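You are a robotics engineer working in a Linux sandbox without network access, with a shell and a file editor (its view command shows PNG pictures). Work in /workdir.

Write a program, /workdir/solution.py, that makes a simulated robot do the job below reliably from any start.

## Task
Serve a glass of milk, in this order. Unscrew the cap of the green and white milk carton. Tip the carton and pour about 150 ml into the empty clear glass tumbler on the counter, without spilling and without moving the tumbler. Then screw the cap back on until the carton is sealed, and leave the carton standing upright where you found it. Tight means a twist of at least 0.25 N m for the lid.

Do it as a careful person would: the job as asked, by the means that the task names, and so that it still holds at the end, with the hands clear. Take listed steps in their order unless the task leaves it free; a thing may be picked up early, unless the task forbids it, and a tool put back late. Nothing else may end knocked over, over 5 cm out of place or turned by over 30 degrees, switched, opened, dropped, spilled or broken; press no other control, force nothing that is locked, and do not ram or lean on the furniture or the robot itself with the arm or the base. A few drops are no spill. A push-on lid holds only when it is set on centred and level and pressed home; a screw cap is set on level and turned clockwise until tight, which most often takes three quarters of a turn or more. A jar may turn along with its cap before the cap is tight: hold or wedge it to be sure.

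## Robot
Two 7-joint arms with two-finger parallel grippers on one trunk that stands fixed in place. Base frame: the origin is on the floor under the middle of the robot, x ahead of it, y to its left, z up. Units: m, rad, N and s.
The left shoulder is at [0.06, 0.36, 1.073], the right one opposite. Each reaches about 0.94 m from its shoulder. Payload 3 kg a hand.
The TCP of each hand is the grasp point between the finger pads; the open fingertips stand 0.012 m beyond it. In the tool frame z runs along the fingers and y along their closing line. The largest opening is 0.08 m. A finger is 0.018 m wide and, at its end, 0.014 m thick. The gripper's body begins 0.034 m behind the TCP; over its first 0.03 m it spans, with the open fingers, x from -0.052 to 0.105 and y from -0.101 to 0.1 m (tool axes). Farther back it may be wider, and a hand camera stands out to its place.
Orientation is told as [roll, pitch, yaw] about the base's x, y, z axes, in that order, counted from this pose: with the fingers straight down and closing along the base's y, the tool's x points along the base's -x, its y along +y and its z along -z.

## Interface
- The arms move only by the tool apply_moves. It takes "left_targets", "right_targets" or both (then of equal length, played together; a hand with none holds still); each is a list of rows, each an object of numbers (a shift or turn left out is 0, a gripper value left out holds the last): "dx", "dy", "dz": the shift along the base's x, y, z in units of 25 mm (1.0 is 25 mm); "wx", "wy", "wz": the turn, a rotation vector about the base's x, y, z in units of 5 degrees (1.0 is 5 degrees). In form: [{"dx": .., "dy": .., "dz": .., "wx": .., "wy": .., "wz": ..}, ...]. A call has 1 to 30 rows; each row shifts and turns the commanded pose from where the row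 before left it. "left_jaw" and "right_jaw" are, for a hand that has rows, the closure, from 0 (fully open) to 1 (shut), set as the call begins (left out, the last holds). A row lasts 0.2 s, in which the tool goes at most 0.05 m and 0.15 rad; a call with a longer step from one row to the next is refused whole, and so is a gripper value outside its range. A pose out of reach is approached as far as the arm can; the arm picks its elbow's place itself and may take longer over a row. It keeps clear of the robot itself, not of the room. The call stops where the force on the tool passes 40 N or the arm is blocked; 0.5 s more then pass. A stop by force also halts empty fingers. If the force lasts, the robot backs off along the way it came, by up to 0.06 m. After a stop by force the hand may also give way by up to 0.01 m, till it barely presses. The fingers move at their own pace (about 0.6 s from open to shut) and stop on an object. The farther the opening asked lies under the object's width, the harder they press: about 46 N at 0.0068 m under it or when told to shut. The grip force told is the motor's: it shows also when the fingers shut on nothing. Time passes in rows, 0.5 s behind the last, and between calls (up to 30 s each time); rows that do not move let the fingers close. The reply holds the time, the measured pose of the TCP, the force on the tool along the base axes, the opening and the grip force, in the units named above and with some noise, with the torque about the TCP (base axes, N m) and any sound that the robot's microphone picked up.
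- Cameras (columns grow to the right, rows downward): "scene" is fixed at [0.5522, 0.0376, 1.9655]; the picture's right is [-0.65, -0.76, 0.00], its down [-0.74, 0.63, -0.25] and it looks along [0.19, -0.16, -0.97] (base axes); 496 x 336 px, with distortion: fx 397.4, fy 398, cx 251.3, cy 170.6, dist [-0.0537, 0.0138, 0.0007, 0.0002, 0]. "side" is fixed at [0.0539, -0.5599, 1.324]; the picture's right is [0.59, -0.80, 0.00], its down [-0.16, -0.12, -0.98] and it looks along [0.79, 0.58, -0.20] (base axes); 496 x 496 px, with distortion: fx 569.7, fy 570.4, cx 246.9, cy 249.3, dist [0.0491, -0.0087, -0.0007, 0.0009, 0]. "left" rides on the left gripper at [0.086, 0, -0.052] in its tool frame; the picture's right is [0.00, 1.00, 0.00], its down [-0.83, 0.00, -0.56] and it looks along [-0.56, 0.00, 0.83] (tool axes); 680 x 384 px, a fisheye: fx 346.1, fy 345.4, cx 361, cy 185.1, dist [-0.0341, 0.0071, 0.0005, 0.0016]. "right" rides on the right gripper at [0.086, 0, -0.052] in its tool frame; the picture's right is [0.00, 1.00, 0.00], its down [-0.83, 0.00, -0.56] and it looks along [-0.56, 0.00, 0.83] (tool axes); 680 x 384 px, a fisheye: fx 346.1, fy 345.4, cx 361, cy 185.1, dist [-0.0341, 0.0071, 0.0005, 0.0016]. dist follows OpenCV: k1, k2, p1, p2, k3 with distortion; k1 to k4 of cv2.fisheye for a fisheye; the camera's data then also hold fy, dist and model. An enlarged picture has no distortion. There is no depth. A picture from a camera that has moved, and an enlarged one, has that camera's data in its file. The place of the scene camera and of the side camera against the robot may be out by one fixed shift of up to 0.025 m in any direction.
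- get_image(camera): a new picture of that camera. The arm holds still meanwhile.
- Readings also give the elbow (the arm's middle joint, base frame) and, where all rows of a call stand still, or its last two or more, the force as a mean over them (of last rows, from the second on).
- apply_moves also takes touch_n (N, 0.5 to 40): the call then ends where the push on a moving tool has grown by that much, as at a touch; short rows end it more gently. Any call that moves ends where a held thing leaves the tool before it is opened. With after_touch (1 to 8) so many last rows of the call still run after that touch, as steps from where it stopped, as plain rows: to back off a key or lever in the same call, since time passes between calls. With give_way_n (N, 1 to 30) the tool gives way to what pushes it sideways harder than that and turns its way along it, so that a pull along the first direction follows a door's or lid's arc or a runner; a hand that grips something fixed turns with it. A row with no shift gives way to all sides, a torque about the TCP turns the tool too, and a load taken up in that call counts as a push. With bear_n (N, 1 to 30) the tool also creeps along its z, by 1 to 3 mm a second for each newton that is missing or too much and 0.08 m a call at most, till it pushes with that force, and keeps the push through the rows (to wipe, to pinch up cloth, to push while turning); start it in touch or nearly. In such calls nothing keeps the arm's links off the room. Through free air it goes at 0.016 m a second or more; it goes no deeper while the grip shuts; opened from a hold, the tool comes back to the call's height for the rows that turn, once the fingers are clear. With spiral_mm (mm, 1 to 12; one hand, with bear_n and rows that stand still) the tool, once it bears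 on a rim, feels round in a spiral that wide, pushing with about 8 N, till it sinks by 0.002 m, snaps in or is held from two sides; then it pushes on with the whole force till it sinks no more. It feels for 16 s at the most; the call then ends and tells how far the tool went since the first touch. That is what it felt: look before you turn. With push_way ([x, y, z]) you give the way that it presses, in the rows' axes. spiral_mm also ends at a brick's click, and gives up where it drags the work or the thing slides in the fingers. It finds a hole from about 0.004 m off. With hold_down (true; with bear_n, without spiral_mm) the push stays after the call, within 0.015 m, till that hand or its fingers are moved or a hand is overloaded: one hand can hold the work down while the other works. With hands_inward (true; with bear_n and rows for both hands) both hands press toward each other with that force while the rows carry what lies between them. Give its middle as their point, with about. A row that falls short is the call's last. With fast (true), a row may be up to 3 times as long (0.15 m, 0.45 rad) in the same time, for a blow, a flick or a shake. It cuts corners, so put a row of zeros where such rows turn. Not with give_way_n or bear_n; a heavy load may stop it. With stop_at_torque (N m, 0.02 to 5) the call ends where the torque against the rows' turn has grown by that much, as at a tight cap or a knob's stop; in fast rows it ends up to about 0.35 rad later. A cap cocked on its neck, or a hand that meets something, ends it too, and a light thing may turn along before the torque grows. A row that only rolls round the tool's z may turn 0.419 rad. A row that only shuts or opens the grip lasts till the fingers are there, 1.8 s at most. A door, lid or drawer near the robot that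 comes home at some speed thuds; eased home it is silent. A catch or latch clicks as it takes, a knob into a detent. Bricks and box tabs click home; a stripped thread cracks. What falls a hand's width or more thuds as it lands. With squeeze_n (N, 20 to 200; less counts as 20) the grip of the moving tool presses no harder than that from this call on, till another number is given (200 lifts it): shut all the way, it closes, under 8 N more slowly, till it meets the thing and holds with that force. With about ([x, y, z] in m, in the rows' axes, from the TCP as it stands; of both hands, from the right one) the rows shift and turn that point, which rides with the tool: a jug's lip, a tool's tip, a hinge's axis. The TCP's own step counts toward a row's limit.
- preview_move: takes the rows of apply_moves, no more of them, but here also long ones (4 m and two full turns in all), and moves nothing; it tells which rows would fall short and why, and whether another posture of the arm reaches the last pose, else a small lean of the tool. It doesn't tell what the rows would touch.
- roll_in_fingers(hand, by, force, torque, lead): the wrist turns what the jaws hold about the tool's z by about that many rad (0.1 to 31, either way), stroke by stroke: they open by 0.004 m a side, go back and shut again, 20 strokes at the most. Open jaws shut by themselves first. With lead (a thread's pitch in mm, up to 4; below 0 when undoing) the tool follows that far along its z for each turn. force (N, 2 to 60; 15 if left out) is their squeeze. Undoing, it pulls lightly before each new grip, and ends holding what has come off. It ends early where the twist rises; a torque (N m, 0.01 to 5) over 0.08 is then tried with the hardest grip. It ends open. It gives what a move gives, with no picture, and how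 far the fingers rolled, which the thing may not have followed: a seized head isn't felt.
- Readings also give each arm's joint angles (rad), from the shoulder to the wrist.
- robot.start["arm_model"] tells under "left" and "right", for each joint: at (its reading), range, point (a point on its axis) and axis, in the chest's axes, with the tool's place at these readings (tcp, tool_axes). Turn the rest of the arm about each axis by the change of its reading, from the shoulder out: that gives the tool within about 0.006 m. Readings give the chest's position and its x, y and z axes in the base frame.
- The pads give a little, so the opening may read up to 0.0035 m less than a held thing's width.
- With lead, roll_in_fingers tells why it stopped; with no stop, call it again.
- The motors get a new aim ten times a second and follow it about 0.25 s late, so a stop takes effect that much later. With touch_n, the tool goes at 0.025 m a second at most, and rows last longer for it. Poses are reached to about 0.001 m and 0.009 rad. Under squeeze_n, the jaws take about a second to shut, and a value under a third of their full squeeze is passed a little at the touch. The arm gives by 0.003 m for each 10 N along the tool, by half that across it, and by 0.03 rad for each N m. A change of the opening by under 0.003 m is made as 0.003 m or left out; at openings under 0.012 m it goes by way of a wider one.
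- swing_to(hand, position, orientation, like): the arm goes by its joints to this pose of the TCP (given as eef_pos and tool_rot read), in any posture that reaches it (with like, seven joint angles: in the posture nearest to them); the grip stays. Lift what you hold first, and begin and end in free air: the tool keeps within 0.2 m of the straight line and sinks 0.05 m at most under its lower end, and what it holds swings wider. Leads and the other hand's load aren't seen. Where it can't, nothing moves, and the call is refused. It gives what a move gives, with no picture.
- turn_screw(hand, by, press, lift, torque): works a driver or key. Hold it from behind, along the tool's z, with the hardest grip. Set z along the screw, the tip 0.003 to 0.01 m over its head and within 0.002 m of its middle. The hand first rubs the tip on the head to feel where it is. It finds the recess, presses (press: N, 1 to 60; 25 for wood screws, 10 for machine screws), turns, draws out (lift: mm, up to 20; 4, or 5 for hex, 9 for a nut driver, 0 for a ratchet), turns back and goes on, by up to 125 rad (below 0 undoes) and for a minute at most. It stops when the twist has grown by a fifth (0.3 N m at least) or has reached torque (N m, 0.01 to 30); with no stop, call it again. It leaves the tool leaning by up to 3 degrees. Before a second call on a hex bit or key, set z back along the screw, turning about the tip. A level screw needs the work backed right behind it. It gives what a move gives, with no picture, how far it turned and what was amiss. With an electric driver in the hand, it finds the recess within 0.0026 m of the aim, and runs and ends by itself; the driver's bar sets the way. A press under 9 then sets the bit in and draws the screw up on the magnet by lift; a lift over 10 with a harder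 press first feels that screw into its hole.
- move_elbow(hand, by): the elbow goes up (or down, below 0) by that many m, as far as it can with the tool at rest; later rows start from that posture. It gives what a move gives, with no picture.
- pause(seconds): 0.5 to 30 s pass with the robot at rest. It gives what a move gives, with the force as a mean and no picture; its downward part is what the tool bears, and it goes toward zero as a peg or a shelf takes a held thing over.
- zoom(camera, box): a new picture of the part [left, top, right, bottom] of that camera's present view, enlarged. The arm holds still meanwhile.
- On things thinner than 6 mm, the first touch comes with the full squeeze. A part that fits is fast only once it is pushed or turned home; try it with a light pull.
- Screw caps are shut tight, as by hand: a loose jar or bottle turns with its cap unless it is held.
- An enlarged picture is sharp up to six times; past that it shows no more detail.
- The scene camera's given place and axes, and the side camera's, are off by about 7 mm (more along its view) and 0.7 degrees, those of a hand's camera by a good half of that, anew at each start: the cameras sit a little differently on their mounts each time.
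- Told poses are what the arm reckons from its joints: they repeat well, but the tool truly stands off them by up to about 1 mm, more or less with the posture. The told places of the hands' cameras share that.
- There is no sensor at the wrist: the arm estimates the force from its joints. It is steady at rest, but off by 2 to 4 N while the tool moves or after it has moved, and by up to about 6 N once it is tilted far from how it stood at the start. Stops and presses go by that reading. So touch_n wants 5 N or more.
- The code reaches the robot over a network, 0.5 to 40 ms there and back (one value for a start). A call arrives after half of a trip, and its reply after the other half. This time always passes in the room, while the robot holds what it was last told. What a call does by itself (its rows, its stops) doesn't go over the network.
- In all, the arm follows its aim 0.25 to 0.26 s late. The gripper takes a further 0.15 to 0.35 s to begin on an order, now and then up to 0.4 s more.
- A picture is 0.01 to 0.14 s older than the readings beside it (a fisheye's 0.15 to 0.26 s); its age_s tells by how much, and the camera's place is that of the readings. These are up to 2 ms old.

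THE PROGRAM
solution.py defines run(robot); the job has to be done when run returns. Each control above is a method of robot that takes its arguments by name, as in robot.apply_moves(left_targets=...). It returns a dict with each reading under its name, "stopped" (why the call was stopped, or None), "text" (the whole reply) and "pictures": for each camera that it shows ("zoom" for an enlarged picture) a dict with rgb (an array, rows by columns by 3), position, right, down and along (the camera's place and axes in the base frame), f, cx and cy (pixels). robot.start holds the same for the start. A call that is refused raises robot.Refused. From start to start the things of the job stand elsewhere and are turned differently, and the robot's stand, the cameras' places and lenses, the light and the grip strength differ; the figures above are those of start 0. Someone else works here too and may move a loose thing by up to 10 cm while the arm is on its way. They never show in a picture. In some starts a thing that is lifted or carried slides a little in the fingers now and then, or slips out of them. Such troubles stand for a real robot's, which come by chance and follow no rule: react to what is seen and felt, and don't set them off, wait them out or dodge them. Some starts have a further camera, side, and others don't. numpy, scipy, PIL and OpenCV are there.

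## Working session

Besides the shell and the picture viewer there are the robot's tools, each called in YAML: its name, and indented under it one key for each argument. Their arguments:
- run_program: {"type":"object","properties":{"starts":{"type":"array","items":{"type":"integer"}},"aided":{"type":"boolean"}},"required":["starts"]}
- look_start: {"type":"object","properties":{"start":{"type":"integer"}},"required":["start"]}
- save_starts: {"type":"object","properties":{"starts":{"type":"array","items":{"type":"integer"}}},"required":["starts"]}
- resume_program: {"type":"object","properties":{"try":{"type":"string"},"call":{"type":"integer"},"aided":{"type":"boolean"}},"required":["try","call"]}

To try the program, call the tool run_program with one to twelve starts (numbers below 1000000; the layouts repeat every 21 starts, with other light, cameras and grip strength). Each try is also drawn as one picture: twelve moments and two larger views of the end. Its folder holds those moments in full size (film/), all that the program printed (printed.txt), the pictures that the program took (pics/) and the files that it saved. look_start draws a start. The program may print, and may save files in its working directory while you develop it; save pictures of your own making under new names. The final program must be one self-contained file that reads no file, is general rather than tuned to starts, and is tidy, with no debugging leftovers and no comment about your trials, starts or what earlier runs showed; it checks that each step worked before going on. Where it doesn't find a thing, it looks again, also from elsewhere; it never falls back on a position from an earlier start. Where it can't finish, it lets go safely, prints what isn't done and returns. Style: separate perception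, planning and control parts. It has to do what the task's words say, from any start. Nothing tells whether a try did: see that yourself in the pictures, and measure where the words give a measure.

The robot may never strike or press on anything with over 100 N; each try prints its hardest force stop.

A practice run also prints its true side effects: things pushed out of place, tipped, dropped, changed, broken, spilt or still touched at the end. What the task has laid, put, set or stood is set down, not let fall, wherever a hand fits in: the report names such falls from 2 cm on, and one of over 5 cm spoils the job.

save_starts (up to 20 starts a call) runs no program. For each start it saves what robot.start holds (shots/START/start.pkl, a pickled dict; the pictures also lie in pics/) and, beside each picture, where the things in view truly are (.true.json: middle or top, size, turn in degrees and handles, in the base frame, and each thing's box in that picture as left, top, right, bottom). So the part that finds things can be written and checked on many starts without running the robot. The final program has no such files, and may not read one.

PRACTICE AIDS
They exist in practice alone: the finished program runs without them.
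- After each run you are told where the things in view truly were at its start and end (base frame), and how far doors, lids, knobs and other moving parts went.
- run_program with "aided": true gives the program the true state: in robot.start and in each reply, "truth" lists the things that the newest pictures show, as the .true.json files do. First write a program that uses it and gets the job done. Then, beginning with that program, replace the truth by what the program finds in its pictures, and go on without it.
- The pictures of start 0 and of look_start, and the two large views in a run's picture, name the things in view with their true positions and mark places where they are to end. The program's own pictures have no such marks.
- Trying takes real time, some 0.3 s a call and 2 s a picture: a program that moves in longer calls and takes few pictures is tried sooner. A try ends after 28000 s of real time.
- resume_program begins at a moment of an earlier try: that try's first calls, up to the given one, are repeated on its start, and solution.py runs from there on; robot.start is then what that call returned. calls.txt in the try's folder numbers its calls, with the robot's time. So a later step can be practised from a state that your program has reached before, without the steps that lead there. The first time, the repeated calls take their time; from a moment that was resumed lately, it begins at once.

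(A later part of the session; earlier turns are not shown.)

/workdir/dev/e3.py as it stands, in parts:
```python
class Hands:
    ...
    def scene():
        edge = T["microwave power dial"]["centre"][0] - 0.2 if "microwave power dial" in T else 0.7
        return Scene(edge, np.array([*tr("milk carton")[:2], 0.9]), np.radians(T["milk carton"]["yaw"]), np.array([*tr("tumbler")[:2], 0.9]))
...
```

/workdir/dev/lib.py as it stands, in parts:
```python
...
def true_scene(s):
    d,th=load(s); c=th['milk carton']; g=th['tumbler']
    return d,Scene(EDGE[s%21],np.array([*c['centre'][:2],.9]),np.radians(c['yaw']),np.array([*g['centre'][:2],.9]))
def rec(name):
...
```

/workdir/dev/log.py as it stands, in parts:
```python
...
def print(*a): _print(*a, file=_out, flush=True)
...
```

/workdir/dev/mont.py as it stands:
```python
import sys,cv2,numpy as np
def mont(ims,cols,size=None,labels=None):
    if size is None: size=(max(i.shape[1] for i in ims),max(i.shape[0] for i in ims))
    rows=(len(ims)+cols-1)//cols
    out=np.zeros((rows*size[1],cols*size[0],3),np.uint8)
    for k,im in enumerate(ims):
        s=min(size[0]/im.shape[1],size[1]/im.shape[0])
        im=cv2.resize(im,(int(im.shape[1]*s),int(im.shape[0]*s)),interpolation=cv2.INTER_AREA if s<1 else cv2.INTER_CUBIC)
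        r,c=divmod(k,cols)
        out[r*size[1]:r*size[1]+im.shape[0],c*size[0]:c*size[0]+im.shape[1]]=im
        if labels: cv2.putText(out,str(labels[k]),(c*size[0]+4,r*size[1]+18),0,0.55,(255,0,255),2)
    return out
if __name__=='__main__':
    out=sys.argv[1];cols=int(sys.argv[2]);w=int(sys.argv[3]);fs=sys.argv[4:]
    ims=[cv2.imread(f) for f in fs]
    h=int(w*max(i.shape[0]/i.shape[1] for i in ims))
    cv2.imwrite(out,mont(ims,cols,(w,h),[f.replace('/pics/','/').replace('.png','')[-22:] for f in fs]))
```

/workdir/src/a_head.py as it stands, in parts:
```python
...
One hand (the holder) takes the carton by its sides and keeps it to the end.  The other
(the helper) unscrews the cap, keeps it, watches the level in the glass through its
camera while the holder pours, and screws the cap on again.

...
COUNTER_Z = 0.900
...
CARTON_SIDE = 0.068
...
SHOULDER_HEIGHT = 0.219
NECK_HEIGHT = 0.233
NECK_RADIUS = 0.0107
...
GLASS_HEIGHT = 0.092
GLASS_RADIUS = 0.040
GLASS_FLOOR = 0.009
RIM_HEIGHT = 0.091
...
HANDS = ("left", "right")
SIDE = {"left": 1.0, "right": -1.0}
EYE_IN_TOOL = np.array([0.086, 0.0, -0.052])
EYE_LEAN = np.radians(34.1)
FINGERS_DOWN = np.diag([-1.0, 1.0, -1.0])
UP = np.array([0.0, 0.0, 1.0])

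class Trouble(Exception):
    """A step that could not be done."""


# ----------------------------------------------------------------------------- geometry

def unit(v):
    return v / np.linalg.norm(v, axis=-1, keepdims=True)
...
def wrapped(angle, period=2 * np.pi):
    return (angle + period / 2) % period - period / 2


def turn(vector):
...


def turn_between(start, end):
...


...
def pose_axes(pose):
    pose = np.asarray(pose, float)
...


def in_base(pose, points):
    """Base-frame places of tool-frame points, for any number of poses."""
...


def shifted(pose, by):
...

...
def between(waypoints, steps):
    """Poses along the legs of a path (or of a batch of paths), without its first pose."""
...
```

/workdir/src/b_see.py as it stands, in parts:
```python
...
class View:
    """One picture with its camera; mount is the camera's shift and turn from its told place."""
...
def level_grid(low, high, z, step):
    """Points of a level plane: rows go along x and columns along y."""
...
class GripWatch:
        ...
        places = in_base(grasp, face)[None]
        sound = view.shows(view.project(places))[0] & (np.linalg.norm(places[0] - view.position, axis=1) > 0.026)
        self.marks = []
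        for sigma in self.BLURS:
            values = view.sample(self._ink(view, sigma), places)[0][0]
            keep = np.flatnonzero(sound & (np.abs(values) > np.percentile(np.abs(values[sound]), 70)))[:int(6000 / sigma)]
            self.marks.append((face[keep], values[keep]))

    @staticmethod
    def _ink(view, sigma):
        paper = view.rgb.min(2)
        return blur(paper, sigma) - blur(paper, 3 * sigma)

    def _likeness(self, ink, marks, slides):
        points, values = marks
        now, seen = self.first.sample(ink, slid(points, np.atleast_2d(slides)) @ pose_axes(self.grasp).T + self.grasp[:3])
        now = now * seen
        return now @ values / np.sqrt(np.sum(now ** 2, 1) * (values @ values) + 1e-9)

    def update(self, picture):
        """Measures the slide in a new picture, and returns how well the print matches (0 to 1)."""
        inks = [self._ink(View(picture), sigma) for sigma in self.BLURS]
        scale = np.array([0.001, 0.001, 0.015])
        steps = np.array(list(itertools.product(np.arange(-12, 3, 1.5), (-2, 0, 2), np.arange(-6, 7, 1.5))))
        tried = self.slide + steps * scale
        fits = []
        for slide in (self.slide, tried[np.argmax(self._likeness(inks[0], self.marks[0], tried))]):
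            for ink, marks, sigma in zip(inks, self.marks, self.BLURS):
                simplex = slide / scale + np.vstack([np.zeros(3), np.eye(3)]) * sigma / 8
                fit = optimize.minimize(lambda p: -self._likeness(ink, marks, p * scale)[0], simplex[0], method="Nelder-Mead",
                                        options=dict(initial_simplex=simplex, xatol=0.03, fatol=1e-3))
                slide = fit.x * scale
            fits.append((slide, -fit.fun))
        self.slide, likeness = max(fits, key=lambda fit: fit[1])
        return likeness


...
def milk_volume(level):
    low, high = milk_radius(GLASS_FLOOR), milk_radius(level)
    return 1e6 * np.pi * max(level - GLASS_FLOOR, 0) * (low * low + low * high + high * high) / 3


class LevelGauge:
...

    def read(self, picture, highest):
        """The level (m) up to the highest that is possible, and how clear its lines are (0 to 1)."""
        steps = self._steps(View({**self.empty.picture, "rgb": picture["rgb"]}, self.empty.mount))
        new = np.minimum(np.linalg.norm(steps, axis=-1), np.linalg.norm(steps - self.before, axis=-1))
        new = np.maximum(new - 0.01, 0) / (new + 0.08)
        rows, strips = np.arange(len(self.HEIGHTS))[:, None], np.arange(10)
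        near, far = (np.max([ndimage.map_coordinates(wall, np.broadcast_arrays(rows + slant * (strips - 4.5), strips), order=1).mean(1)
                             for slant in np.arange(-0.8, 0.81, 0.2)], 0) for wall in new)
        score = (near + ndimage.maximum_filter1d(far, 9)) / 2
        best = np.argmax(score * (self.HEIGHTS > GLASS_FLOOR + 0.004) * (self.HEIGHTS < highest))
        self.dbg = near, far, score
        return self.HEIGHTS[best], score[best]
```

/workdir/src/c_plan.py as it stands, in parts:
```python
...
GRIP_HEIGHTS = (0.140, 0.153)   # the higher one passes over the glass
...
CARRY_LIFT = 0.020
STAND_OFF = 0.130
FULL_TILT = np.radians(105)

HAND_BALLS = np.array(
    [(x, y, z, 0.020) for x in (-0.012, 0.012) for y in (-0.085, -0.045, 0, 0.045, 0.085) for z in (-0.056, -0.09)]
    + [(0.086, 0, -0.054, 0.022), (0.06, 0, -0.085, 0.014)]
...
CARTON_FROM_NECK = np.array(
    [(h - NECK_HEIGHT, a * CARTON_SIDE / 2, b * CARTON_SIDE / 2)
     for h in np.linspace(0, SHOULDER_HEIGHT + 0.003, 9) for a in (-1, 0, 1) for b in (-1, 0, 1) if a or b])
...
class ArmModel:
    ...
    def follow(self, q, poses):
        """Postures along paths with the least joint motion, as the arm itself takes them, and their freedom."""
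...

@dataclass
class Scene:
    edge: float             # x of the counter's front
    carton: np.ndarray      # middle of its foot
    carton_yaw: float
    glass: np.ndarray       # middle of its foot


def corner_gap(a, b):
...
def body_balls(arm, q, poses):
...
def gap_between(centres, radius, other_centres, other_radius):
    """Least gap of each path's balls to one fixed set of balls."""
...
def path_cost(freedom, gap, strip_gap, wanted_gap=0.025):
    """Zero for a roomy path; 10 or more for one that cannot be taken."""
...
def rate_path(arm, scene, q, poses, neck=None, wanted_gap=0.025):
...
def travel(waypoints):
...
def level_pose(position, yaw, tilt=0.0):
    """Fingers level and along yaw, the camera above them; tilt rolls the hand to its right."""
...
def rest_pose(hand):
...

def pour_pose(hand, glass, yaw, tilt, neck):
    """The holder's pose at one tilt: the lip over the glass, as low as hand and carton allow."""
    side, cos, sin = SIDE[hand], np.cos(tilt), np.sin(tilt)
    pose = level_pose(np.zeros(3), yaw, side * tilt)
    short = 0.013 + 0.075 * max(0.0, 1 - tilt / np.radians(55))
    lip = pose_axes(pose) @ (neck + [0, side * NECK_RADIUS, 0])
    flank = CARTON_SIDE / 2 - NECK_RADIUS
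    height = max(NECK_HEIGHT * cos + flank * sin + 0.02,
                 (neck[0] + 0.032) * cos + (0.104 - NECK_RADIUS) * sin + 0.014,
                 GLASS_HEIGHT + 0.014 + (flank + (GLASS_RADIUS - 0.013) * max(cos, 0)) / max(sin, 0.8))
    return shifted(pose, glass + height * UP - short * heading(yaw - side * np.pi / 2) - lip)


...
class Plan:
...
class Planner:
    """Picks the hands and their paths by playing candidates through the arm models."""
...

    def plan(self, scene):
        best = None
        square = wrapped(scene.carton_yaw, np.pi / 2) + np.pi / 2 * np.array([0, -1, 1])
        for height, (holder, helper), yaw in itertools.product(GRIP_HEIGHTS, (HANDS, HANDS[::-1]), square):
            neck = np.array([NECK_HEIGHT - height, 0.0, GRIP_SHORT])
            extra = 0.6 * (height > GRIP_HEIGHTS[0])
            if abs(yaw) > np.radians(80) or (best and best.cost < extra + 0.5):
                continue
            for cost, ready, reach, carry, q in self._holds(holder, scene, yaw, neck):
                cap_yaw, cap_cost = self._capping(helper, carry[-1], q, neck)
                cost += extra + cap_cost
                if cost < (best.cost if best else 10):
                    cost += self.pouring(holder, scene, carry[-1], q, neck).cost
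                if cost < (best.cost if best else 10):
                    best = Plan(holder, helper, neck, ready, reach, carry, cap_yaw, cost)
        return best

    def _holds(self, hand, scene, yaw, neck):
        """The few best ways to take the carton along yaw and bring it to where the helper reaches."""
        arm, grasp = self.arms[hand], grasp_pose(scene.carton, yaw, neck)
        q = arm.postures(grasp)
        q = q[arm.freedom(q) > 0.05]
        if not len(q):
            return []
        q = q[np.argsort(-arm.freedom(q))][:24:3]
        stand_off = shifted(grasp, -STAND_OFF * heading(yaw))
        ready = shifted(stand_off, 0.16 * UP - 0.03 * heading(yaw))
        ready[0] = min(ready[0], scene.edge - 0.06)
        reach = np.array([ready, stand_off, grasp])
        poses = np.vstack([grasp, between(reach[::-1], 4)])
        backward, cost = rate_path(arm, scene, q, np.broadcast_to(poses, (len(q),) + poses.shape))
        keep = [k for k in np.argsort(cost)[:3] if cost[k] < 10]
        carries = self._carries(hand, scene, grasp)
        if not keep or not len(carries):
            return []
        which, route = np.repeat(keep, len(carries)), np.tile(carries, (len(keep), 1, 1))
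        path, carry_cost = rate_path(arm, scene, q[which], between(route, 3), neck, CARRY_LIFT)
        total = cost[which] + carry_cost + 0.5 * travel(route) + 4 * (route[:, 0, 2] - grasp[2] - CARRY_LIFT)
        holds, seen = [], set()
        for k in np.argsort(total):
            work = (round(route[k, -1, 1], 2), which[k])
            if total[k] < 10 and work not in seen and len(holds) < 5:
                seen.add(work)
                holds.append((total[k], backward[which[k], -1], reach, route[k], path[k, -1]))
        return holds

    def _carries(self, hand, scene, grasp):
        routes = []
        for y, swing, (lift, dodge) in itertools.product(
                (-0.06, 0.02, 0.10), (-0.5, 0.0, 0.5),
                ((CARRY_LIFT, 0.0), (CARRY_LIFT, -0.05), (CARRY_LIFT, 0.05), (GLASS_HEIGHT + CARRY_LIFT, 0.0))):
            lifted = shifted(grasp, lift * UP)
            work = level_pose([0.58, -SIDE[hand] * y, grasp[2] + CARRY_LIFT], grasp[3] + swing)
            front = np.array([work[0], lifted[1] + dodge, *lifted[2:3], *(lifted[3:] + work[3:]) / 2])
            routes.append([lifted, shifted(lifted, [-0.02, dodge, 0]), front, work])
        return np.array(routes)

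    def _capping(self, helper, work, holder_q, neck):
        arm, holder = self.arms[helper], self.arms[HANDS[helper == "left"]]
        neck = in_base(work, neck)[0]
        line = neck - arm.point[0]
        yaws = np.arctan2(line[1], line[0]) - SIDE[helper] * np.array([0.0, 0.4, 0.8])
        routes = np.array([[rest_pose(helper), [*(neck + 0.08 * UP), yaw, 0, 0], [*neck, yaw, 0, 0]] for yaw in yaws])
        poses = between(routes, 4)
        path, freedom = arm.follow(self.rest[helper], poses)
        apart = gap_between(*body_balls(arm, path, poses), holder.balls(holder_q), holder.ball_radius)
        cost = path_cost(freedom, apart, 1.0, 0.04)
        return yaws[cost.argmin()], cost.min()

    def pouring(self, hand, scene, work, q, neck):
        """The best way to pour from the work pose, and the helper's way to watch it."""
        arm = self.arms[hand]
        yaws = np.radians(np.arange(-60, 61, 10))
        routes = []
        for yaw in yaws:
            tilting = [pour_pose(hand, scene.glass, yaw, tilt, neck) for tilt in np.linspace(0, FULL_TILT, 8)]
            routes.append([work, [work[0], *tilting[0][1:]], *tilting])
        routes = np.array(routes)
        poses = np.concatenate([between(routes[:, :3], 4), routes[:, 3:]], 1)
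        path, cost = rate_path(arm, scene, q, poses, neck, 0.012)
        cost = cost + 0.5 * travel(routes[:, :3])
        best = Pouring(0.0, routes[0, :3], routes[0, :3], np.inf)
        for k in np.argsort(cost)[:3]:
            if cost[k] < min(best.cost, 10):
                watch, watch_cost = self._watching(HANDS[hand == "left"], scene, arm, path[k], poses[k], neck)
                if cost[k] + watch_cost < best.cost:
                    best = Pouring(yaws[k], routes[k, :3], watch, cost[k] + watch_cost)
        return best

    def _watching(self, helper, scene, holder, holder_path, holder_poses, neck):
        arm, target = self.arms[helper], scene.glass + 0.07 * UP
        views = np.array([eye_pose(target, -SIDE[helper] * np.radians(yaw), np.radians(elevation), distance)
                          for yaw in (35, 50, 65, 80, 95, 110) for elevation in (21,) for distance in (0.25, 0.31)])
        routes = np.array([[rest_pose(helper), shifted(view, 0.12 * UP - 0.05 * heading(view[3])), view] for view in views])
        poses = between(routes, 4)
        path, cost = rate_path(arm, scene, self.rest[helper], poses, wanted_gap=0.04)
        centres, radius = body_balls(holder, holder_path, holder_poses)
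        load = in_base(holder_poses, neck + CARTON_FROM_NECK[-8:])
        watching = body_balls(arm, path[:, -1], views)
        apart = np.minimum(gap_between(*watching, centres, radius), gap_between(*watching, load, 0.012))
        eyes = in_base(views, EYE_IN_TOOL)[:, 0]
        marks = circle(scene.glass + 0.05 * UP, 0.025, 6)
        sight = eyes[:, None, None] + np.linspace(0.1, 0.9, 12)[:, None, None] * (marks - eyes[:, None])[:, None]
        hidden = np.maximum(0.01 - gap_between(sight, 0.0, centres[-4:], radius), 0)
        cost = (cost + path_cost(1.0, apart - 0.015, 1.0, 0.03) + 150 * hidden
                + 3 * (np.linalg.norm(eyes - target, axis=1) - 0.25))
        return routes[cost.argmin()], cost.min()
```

```bash
cd /workdir && python3 - <<'E'
p=open('src/c_plan.py').read()
p=p.replace('''FULL_TILT = np.radians(105)
''','''FULL_TILT = np.radians(105)
HOVER = 0.050               # the helper looks at neck or cap with its TCP this far above
CAP_GRIP = 0.0135           # from the cap's rim up to the TCP that holds it
''')
p=p.replace('''def pour_pose(hand''','''def down_pose(position, yaw):
    return np.array([*position, yaw, 0.0, 0.0])


def survey_poses(hand):
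    """Three slanting and two steep views of the counter, all above anything that stands on it."""
    poses = []
    for x, y, z, *angles in ((0.47, 0.25, 1.33, -25, 20, 0), (0.58, 0.28, 1.31, -55, 8, 0), (0.54, 0.06, 1.30, 15, 15, 0),
                             (0.70, 0.00, 1.36, -15, 55, 180), (0.72, 0.26, 1.36, 0, 52, 180)):
        pose = np.array([0, 0, 0, *np.radians(angles) * [SIDE[hand], 1, SIDE[hand]]])
        poses.append(shifted(pose, [x, SIDE[hand] * y, z] - pose_axes(pose) @ EYE_IN_TOOL))
    return poses


def tilt_holding(volume):
    """The tilt at which the carton holds just that many ml."""
    tilts, inner = np.radians(np.arange(100, 20, -0.25)), CARTON_SIDE - 0.002
    along = NECK_HEIGHT - np.linspace(0, SHOULDER_HEIGHT, 200)
    depth = np.clip(inner / 2 - NECK_RADIUS + along / np.tan(tilts)[:, None], 0, inner)
    return np.interp(volume, 1e6 * inner * SHOULDER_HEIGHT * depth.mean(1), tilts)


def pour_pose(hand''')
old=p[p.index('    def plan(self, scene):'):p.index('            neck = np.array([NECK_HEIGHT - height')]
p=p.replace(old,'''    def plan(self, scene, like=None):
        """The best plan, or None; like is an earlier plan whose hands and face of the carton are to be kept."""
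        best = None
        roles = [(like.holder, like.helper)] if like else (HANDS, HANDS[::-1])
        ahead = like.reach[0, 3] if like else 0.0
        yaws = ahead + wrapped(scene.carton_yaw - ahead, np.pi / 2) + np.pi / 2 * np.array([0] if like else [0, -1, 1])
        for height, (holder, helper), yaw in itertools.product(GRIP_HEIGHTS, roles, yaws):
''')
old=p[p.index('    def _carries('):p.index('    def _capping(')]
p=p.replace(old,'''    @staticmethod
    def _carries(grasp, work):
        """Ways from just over the grasp to the work pose: straight, round the glass, or over it."""
        routes = []
        for lift, dodge in [(0.0, dodge) for dodge in (0.0, -0.05, 0.05, -0.10, 0.10)] + [(GLASS_HEIGHT, 0.0)]:
            lifted = shifted(grasp, (CARRY_LIFT + lift) * UP)
            front = np.array([work[0], lifted[1] + dodge, lifted[2], *(lifted[3:] + work[3:]) / 2])
            routes.append([lifted, shifted(lifted, [-0.02, dodge, 0]), front, work])
        return np.array(routes)

    def way_home(self, hand, scene, grasp, pose, q, neck):
        """The holder's waypoints from a pose to just over the grasp."""
        routes = self._carries(grasp, pose)[:, ::-1]
        routes = np.concatenate([routes, routes[:1, [0, 0, 0, 3]]])
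        cost = rate_path(self.arms[hand], scene, q, between(routes, 4), neck, CARRY_LIFT)[1]
        return routes[np.argmin(cost + 0.5 * travel(routes) + 4 * routes[:, -1, 2]), 1:]

''')
p=p.replace('''        carries = self._carries(hand, scene, grasp)
        if not keep or not len(carries):
            return []
''','''        if not keep:
            return []
        carries = np.concatenate([self._carries(grasp, level_pose([0.58, SIDE[hand] * y, grasp[2] + CARRY_LIFT], yaw + swing))
                                  for y, swing in itertools.product((0.06, -0.02, -0.10), (-0.5, 0.0, 0.5))])
''')
p=p.replace('''    def pouring(self, hand''','''    def cap_route(self, plan, scene, places, holder_q):
        """The helper's way from beside the held carton to the best of these places on the counter, low over it."""
        arm, side, work = self.arms[plan.helper], SIDE[plan.helper], plan.carry[-1]
        aside = np.array([0.55, 0.35 * side, in_base(work, plan.neck)[0, 2] + HOVER])
        low = COUNTER_Z + CAP_GRIP + CARRY_LIFT
        routes = np.array([[rest_pose(plan.helper), *(down_pose(point, yaw) for point in
                                                      (aside, [0.58, aside[1], low], [*place[:2], low]))]
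                           for place in places for yaw in side * np.radians([0, -40, 40, -80])])
        poses = between(routes, 5)
        path, cost = rate_path(arm, scene, self.rest[plan.helper], poses, wanted_gap=CARRY_LIFT)
        helper = body_balls(arm, path, poses)
        apart = np.minimum(gap_between(*helper, *body_balls(self.arms[plan.holder], holder_q, work)),
                           gap_between(*helper, in_base(work, plan.neck + CARTON_FROM_NECK), 0.005))
        cost = cost + path_cost(1.0, apart, 1.0, 0.05) + travel(routes)
        if cost.min() >= 10:
            raise Trouble("the helper finds no way to the cap's place on the counter")
        return routes[cost.argmin(), 1:]

    def pouring(self, hand''')
p=p.replace("routes = np.array([[rest_pose(helper), [*(neck + 0.08 * UP), yaw, 0, 0], [*neck, yaw, 0, 0]] for yaw in yaws])","routes = np.array([[rest_pose(helper), down_pose(neck + 0.08 * UP, yaw), down_pose(neck, yaw)] for yaw in yaws])")
p=p.replace("for yaw in (35, 50, 65, 80, 95, 110) for elevation in (21,) for distance","for yaw in (35, 50, 65, 80, 95, 110) for distance").replace("np.radians(elevation), distance)","np.radians(21), distance)")
p=p.replace('''@dataclass
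class Pouring:''','''def parking_places(scene, helper, spots):
    """Places for the cap along the counter's front, where its pattern was seen to be bare."""
    places = np.array([[scene.edge + 0.05, SIDE[helper] * y, COUNTER_Z] for y in np.arange(-0.02, 0.41, 0.03)])
    bare = np.linalg.norm(places[:, None] - spots, axis=2).min(1) < 0.05
    return places[bare & (np.linalg.norm(places - scene.carton, axis=1) > 0.09)]


@dataclass
class Pouring:''')
open('src/c_plan.py','w').write(p)

s=open('src/b_see.py').read()
s=s.replace('''    def read(self, picture, highest):
        """The level (m) up to the highest that is possible, and how clear its lines are (0 to 1)."""''','''    def read(self, picture, most):
        """The milk (ml) up to the most that is possible, and how clear its lines are (0 to 1)."""''')
s=s.replace('''        best = np.argmax(score * (self.HEIGHTS > GLASS_FLOOR + 0.004) * (self.HEIGHTS < highest))
        self.dbg = near, far, score
        return self.HEIGHTS[best], score[best]
''','''        volumes = milk_volume(self.HEIGHTS)
        best = np.argmax(score * (volumes > 12) * (volumes < most))
        return volumes[best], score[best]
''').replace("max(level - GLASS_FLOOR, 0)","(level - GLASS_FLOOR)")
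s=s.replace('''method="Nelder-Mead",
''','''method="Nelder-Mead",
''')
open('src/b_see.py','w').write(s)
a=open('src/a_head.py').read()
a=a.replace("GLASS_FLOOR = 0.009","GLASS_FLOOR = 0.010")
a=a.replace('''class Trouble(Exception):
    """A step that could not be done."""
''','''class Trouble(Exception):
    """A step that could not be done."""


class Slipped(Trouble):
    """A held thing has left the fingers, or sits too badly in them to go on."""
''')
a=a.replace("""(the helper) unscrews the cap, keeps it, watches the level in the glass through its
camera while the holder pours, and screws the cap on again.""","""(the helper) unscrews the cap, sets it on the counter, watches the level in the glass
through its camera while the holder pours, and screws the cap on again.""")
open('src/a_head.py','w').write(a)
E
cat > src/d_move.py <<'E'


# ----------------------------------------------------------------------------- control

class Hand:
    """Moves one hand and reads it.  While it carries the carton, its poses ride with the carton's slide."""

    def __init__(self, robot, name, readings):
        self.robot, self.name, self.readings = robot, name, readings
        self.aim = down_pose(self.read("eef_pos"), 0.0)
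        self.slide, self.mount = np.zeros(3), np.zeros(6)

    def call(self, control, **arguments):
        reply = getattr(self.robot, control)(**arguments)
        self.readings.update(reply)
        return reply["stopped"]

    def read(self, what):
        return np.array(self.readings[f"{self.name}_{what}"], float)

    def picture(self):
        return self.robot.get_image(camera=self.name)["pictures"][self.name]

    def view(self):
        return View(self.picture(), self.mount)

    def move(self, steps, **options):
        """Plays rows of shifts (m) and turns (rad); returns why they were stopped, if they were."""
        rows = [dict(zip(("dx", "dy", "dz", "wx", "wy", "wz"), map(float, step)))
                for step in np.asarray(steps) / np.repeat([0.025, np.radians(5)], 3)]
        for first in range(0, len(rows), 30):
            stopped = self.call("apply_moves", **{self.name + "_targets": rows[first:first + 30]}, **options)
            if stopped:
                return stopped

    def glide(self, goal, speed=0.2, spin=0.7, **options):
        """One straight, gently started move; returns why it was stopped, if it was."""
        shift, pivot = np.array([self.slide[0], 0, self.slide[1]]), turn([0, self.slide[2], 0])
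        tool = Rotation.from_euler("xyz", self.read("tool_rot")).as_matrix() @ FINGERS_DOWN
        here, lag = self.read("eef_pos") + tool @ shift, turn_between(pose_axes(self.aim), tool @ pivot)
        seconds = max(np.linalg.norm(goal[:3] - here) / speed,
                      (np.linalg.norm((goal - self.aim)[3:]) + np.linalg.norm(lag)) / spin)
        count = int(np.ceil(seconds / 0.2)) + 2 * (seconds > 0.08)
        pace = np.minimum(np.minimum(np.arange(count) + 1, count - np.arange(count)), 3)
        share = np.concatenate([[0], np.cumsum(pace) / pace.sum()])[:, None]
        frames = turn((1 - share) * lag) @ pose_axes(self.aim + share * (goal - self.aim)) @ pivot.T
        places = here + share * (goal[:3] - here) - frames @ shift
        stopped = self.move(np.hstack([np.diff(places, axis=0), turn_between(frames[:-1], frames[1:])]), **options)
        done = np.argmin(np.linalg.norm(places - self.read("eef_pos"), axis=1)) if stopped else -1
        self.aim = self.aim + share[done] * (goal - self.aim)
        return stopped

    def go(self, waypoints, **options):
        """Moves through free air."""
        for goal in np.atleast_2d(waypoints):
            stopped = self.glide(goal, **options)
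            if stopped:
                raise (Slipped if "left the tool" in stopped else Trouble)(f"the {self.name} hand was {stopped}")

    def lower(self, goal, force=6.0):
        """Goes down toward the goal till it meets something; tells whether it did."""
        stopped = self.glide(goal, speed=0.02, touch_n=force)
        if stopped and "left the tool" not in stopped:
            self.move([[0, 0, 0, 0, 0, 0]])
        return bool(stopped)

    def swing(self, pose, posture):
        with warnings.catch_warnings():
            warnings.simplefilter("ignore")
            angles = Rotation.from_matrix(pose_axes(pose) @ FINGERS_DOWN).as_euler("xyz")
        stopped = self.call("swing_to", hand=self.name, position=pose[:3].tolist(), orientation=angles.tolist(),
                            like=posture.tolist())
        if stopped:
            raise Trouble(f"the {self.name} hand was {stopped}")
        self.aim = pose.copy()

    def open(self, width=JAW_SPAN):
        self.move(np.zeros((1, 6)), **{self.name + "_jaw": 1 - width / JAW_SPAN})

    def shut(self):
        self.open(0.0)

    def holds(self, width):
        return -0.005 < self.read("width") - width < 0.003

    def adopt_pose(self, last_joint):
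        """Takes the present pose, fingers down, as the aim after the robot has turned the wrist by itself."""
        yaw = self.aim[3] + SIDE[self.name] * (self.read("joint angles")[6] - last_joint)
        self.aim = down_pose(self.read("eef_pos"), yaw + wrapped(self.read("tool_rot")[2] - yaw))
E
sed -i 's/^EYE_IN_TOOL = /JAW_SPAN = 0.080\nEYE_IN_TOOL = /' src/a_head.py
cd dev; cat > t19.py <<'E'
from lib import *
print([(v,round(np.degrees(tilt_holding(v)),1)) for v in (950,930,900,850,800,750,700,650,600,500,400,300,200,100,20)])
for s in range(21):
    d,sc=true_scene(s); P=Planner(d); t=time.time(); pl=P.plan(sc); t1=time.time()-t
    arm=P.arms[pl.holder]; q=arm.follow(pl.ready_posture,between(np.vstack([pl.reach,pl.carry]),4)[None])[0][0,-1]
    spots=level_grid((.6,-.5),(1,.5),.9,.04).reshape(-1,3); t=time.time()
    try: r=P.cap_route(pl,sc,parking_places(sc,pl.helper,spots),q)[-1]
    except Trouble: r=None
    w=P.way_home(pl.holder,sc,pl.reach[2],pl.carry[-1],q,pl.neck)
    print(s,pl.holder,f'{pl.cost:.2f} {t1:.1f}s {time.time()-t:.1f}s',round(NECK_HEIGHT-pl.neck[0],3),'lift',round(pl.carry[0,2]-pl.reach[2,2],2),'dodge',round(pl.carry[1,1]-pl.carry[0,1],2),round(w[1,1]-w[2,1],2),'glass',sc.glass[:2],'park',r[:4])
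E
sed -i 's/7:.75,/7:.70,/' lib.py; python3 t19.py
```

```text
[(950, np.float64(25.8)), (930, np.float64(41.7)), (900, np.float64(54.6)), (850, np.float64(65.9)), (800, np.float64(71.8)), (750, np.float64(75.4)), (700, np.float64(77.9)), (650, np.float64(79.6)), (600, np.float64(81.2)), (500, np.float64(84.3)), (400, np.float64(87.5)), (300, np.float64(90.7)), (200, np.float64(93.9)), (100, np.float64(97.8)), (20, np.float64(100.0))]
0 right 2.35 2.0s 0.1s 0.14 lift 0.02 dodge -0.1 -0.14 glass [ 0.811 -0.273] park [0.8   0.34  0.933 0.   ]
1 right 0.68 0.6s 0.1s 0.14 lift 0.02 dodge -0.1 -0.21 glass [ 0.734 -0.162] park [0.75  0.34  0.933 0.   ]
2 left 0.35 0.3s 0.1s 0.14 lift 0.02 dodge 0.0 0.0 glass [ 0.779 -0.161] park [ 0.75  -0.34   0.933 -0.   ]
3 left 0.54 0.6s 0.1s 0.14 lift 0.02 dodge 0.0 -0.12 glass [ 0.856 -0.163] park [ 0.8   -0.34   0.933 -0.   ]
4 right 4.11 0.8s 0.1s 0.153 lift 0.02 dodge -0.05 -0.05 glass [ 0.691 -0.015] park [0.7   0.34  0.933 0.   ]
5 right 0.71 0.5s 0.1s 0.14 lift 0.02 dodge -0.1 -0.13 glass [ 0.779 -0.157] park [0.75  0.34  0.933 0.   ]
6 left 4.89 0.8s 0.1s 0.14 lift 0.02 dodge -0.05 -0.13 glass [ 0.918 -0.121] park [ 0.8   -0.34   0.933 -0.   ]
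7 right 1.63 1.1s 0.1s 0.14 lift 0.02 dodge -0.1 -0.16 glass [ 0.81  -0.198] park [0.75  0.34  0.933 0.   ]Traceback (most recent call last):
  File "/workdir/dev/t19.py", line 10, in <module>
    print(s,pl.holder,f'{pl.cost:.2f} {t1:.1f}s {time.time()-t:.1f}s',round(NECK_HEIGHT-pl.neck[0],3),'lift',round(pl.carry[0,2]-pl.reach[2,2],2),'dodge',round(pl.carry[1,1]-pl.carry[0,1],2),round(w[1,1]-w[2,1],2),'glass',sc.glass[:2],'park',r[:4])
                                                                                                                                                                                                                                                  ~^^^^
TypeError: 'NoneType' object is not subscriptable
```

```bash
cd /workdir/dev; cat > t20.py <<'E'
from lib import *
s=8
d,sc=true_scene(s); P=Planner(d); pl=P.plan(sc); print(sc,pl)
plan=pl;scene=sc;self=P
arm=P.arms[pl.holder]; holder_q=arm.follow(pl.ready_posture,between(np.vstack([pl.reach,pl.carry]),4)[None])[0][0,-1]
places=parking_places(sc,pl.helper,level_grid((.6,-.5),(1,.5),.9,.04).reshape(-1,3))
arm, side, work = self.arms[plan.helper], SIDE[plan.helper], plan.carry[-1]
aside = np.array([0.55, 0.35 * side, in_base(work, plan.neck)[0, 2] + HOVER])
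low = COUNTER_Z + CAP_GRIP + CARRY_LIFT
routes = np.array([[rest_pose(plan.helper), *(down_pose(point, yaw) for point in (aside, [0.58, aside[1], low], [*place[:2], low]))] for place in places for yaw in side * np.radians([0, -40, 40, -80])])
poses = between(routes, 5)
path, cost = rate_path(arm, scene, self.rest[plan.helper], poses, wanted_gap=CARRY_LIFT)
helper = body_balls(arm, path, poses)
print(np.c_[routes[:,-1,1:4:2],cost,gap_between(*helper, *body_balls(self.arms[plan.holder], holder_q, work)),gap_between(*helper, in_base(work, plan.neck + CARTON_FROM_NECK), 0.005)][::3])
E
python3 t20.py
```

```text
Scene(edge=0.65, carton=array([ 0.748, -0.02 ,  0.9  ]), carton_yaw=np.float64(0.6981317007977318), glass=array([ 0.691, -0.211,  0.9  ])) Plan(holder='left', helper='right', neck=array([0.093, 0.   , 0.005]), ready_posture=array([ 0.447,  0.843,  0.993,  1.317, -2.127,  2.112, -1.302]), reach=array([[ 0.59 , -0.126,  1.2  ,  0.698,  1.571,  3.142],
       [ 0.645, -0.107,  1.04 ,  0.698,  1.571,  3.142],
       [ 0.744, -0.023,  1.04 ,  0.698,  1.571,  3.142]]), carry=array([[ 0.744, -0.023,  1.06 ,  0.698,  1.571,  3.142],
       [ 0.724, -0.073,  1.06 ,  0.698,  1.571,  3.142],
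       [ 0.58 , -0.073,  1.06 ,  0.698,  1.571,  3.142],
       [ 0.58 , -0.1  ,  1.06 ,  0.698,  1.571,  3.142]]), cap_yaw=np.float64(1.2654009065529133), cost=np.float64(0.58836972504142))
[[-0.1   -0.    26.73  -0.059 -0.059]
 [-0.1    1.396 30.812 -0.063 -0.058]
 [-0.13  -0.698 20.11  -0.051 -0.052]
 [-0.16   0.698 19.866 -0.044 -0.056]
 [-0.19  -0.    19.895 -0.031 -0.048]
 [-0.19   1.396 19.247 -0.032 -0.05 ]
 [-0.22  -0.698 26.106 -0.014 -0.032]
 [-0.25   0.698 22.791 -0.014 -0.014]
 [-0.28  -0.    26.449 -0.013  0.013]
 [-0.28   1.396 17.247 -0.014  0.008]
 [-0.31  -0.698 16.971 -0.012  0.041]
 [-0.34   0.698  0.85  -0.014  0.059]
 [-0.37  -0.     0.494 -0.013  0.079]
 [-0.37   1.396  0.216 -0.014  0.073]
 [-0.4   -0.698  0.    -0.012  0.093]]
```

```bash
cd /workdir && python3 - <<'E'
p=open('src/c_plan.py').read()
old=p[p.index('    def cap_route('):p.index('    def pouring(self, hand')]
p=p.replace(old,'''    def cap_route(self, plan, scene, places, holder_q):
        """The helper's way from beside the held carton to the best of these places, low over the counter; and its cost."""
        arm, side, work = self.arms[plan.helper], SIDE[plan.helper], plan.carry[-1]
        high, low = in_base(work, plan.neck)[0, 2] + HOVER, COUNTER_Z + CAP_GRIP + CARRY_LIFT
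        routes = np.array([[rest_pose(plan.helper), *(down_pose(point, yaw) for point in
                                                      ([0.58, y, high], [0.60, y, low], [*place[:2], low]))]
                           for place in places for y in (0.33 * side, 0.44 * side) for yaw in side * np.radians([0, -45, 45])])
        poses = between(routes, 5)
        path, cost = rate_path(arm, scene, self.rest[plan.helper], poses, wanted_gap=CARRY_LIFT)
        helper = body_balls(arm, path, poses)
        apart = np.minimum(gap_between(*helper, *body_balls(self.arms[plan.holder], holder_q, work)),
                           gap_between(*helper, in_base(work, plan.neck + CARTON_FROM_NECK), 0.005))
        cost = cost + path_cost(1.0, apart, 1.0, 0.04) + 0.5 * travel(routes[:, 1:])
        return routes[cost.argmin(), 1:], cost.min()

''')
p=p.replace('''def parking_places(scene, helper, spots):''','''def parking_places(scene, helper):''').replace("places[:, None] - spots, axis=2)","places[:, None] - scene.bare, axis=2)").replace("np.arange(-0.02, 0.41, 0.03)","np.arange(0.0, 0.41, 0.04)")
p=p.replace('''    glass: np.ndarray       # middle of its foot
''','''    glass: np.ndarray       # middle of its foot
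    bare: np.ndarray        # spots where the counter itself was seen
''')
p=p.replace('''                cost += extra + cap_cost
                if cost < (best.cost if best else 10):
                    cost += self.pouring(holder, scene, carry[-1], q, neck).cost
                if cost < (best.cost if best else 10):
                    best = Plan(holder, helper, neck, ready, reach, carry, cap_yaw, cost)
''','''                plan, bound = Plan(holder, helper, neck, ready, reach, carry, cap_yaw, cost + extra + cap_cost), best.cost if best else 10
                if plan.cost < bound:
                    plan.cost += self.cap_route(plan, scene, parking_places(scene, helper), q)[1]
                if plan.cost < bound:
                    plan.cost += self.pouring(holder, scene, carry[-1], q, neck).cost
                if plan.cost < bound:
                    best = plan
''')
open('src/c_plan.py','w').write(p)
l=open('dev/lib.py').read()
l=l.replace("np.array([*g['centre'][:2],.9]))","np.array([*g['centre'][:2],.9]),level_grid((.6,-.5),(1,.5),.9,.04).reshape(-1,3))")
open('dev/lib.py','w').write(l)
E
cd dev; cat > t19.py <<'E'
from lib import *
for s in range(21):
    d,sc=true_scene(s); P=Planner(d); t=time.time(); pl=P.plan(sc); t1=time.time()-t
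    if pl is None: print(s,'none'); continue
    arm=P.arms[pl.holder]; q=arm.follow(pl.ready_posture,between(np.vstack([pl.reach,pl.carry]),4)[None])[0][0,-1]
    r,c=P.cap_route(pl,sc,parking_places(sc,pl.helper),q)
    print(s,sc.edge,pl.holder,f'{pl.cost:.2f} {t1:.1f}s',round(NECK_HEIGHT-pl.neck[0],3),'lift',round(pl.carry[0,2]-pl.reach[2,2],2),'work',pl.carry[-1,1:4:2],'carton',sc.carton[:2],'glass',sc.glass[:2],'park',r[0,1],r[-1,:4],f'{c:.2f}')
E
python3 t19.py
```

```text
0 0.75 right 2.58 3.2s 0.14 lift 0.02 work [-0.06  -0.175] carton [0.795 0.083] glass [ 0.811 -0.273] park 0.33 [0.8   0.32  0.933 0.   ] 0.24
1 0.7 right 0.89 0.9s 0.14 lift 0.02 work [-0.06  -0.262] carton [0.739 0.147] glass [ 0.734 -0.162] park 0.33 [0.75  0.32  0.933 0.   ] 0.21
2 0.7 left 0.56 1.3s 0.14 lift 0.02 work [-0.02   0.262] carton [ 0.743 -0.019] glass [ 0.779 -0.161] park -0.33 [ 0.75  -0.32   0.933  0.785] 0.21
3 0.75 left 0.77 1.6s 0.14 lift 0.02 work [-0.02  0.89] carton [0.843 0.102] glass [ 0.856 -0.163] park -0.44 [ 0.8   -0.4    0.933 -0.   ] 0.24
4 0.65 right 4.30 1.9s 0.153 lift 0.02 work [-0.06  -0.157] carton [ 0.823 -0.092] glass [ 0.691 -0.015] park 0.33 [0.7   0.32  0.933 0.   ] 0.19
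5 0.7 right 0.92 0.8s 0.14 lift 0.02 work [-0.06  -0.297] carton [0.809 0.068] glass [ 0.779 -0.157] park 0.33 [0.75  0.32  0.933 0.   ] 0.21
6 0.75 left 5.13 1.6s 0.14 lift 0.02 work [-0.02   0.157] carton [0.928 0.106] glass [ 0.918 -0.121] park -0.33 [ 0.8   -0.32   0.933 -0.   ] 0.24
7 0.7 right 1.84 1.7s 0.14 lift 0.02 work [-0.06  -0.367] carton [0.819 0.094] glass [ 0.81  -0.198] park 0.33 [0.75  0.32  0.933 0.   ] 0.21
8 0.65 left 0.78 2.0s 0.14 lift 0.02 work [-0.1    0.698] carton [ 0.748 -0.02 ] glass [ 0.691 -0.211] park -0.44 [ 0.7   -0.4    0.933 -0.   ] 0.19
9 0.7 right 2.55 3.1s 0.14 lift 0.02 work [-0.06  -0.628] carton [ 0.743 -0.109] glass [ 0.873 -0.241] park 0.33 [0.75  0.32  0.933 0.   ] 0.21
10 0.7 right 2.97 3.0s 0.14 lift 0.02 work [-0.06  -0.175] carton [0.846 0.066] glass [ 0.788 -0.258] park 0.33 [0.75  0.32  0.933 0.   ] 0.21
11 0.7 left 0.67 1.2s 0.14 lift 0.02 work [-0.02   0.593] carton [0.778 0.069] glass [ 0.774 -0.247] park -0.33 [ 0.75  -0.36   0.933  0.785] 0.21
12 0.7 left 7.27 3.5s 0.153 lift 0.02 work [0.06  0.768] carton [0.855 0.026] glass [ 0.833 -0.139] park -0.33 [ 0.75  -0.32   0.933 -0.   ] 0.21
13 0.65 left 0.77 1.3s 0.14 lift 0.02 work [-0.02   0.716] carton [0.76  0.071] glass [ 0.694 -0.189] park -0.33 [ 0.7   -0.36   0.933  0.785] 0.19
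14 0.75 left 3.65 1.2s 0.14 lift 0.02 work [0.06  0.541] carton [0.91  0.067] glass [ 0.873 -0.103] park -0.33 [ 0.8   -0.32   0.933 -0.   ] 0.24
15 0.65 left 2.77 2.0s 0.14 lift 0.02 work [-0.02   0.681] carton [0.8   0.104] glass [ 0.733 -0.114] park -0.33 [ 0.7   -0.32   0.933 -0.   ] 0.19
16 0.65 left 0.85 1.4s 0.14 lift 0.02 work [-0.1   -0.122] carton [0.705 0.04 ] glass [ 0.748 -0.17 ] park -0.44 [ 0.7   -0.4    0.933 -0.   ] 0.19
17 0.65 left 2.64 2.9s 0.14 lift 0.02 work [-0.1  -0.14] carton [ 0.779 -0.017] glass [ 0.806 -0.287] park -0.44 [ 0.7   -0.4    0.933 -0.   ] 0.19
18 0.7 left 0.85 1.4s 0.14 lift 0.02 work [-0.02   0.524] carton [0.784 0.005] glass [ 0.797 -0.135] park -0.33 [ 0.75  -0.32   0.933 -0.   ] 0.21
19 0.7 right 0.93 1.5s 0.14 lift 0.02 work [-0.06  -0.576] carton [0.796 0.08 ] glass [ 0.754 -0.062] park 0.33 [0.75  0.32  0.933 0.   ] 0.21
20 0.7 right 1.71 2.6s 0.14 lift 0.02 work [-0.06  -0.105] carton [0.781 0.103] glass [ 0.808 -0.237] park 0.33 [0.75  0.32  0.933 0.   ] 0.21
```

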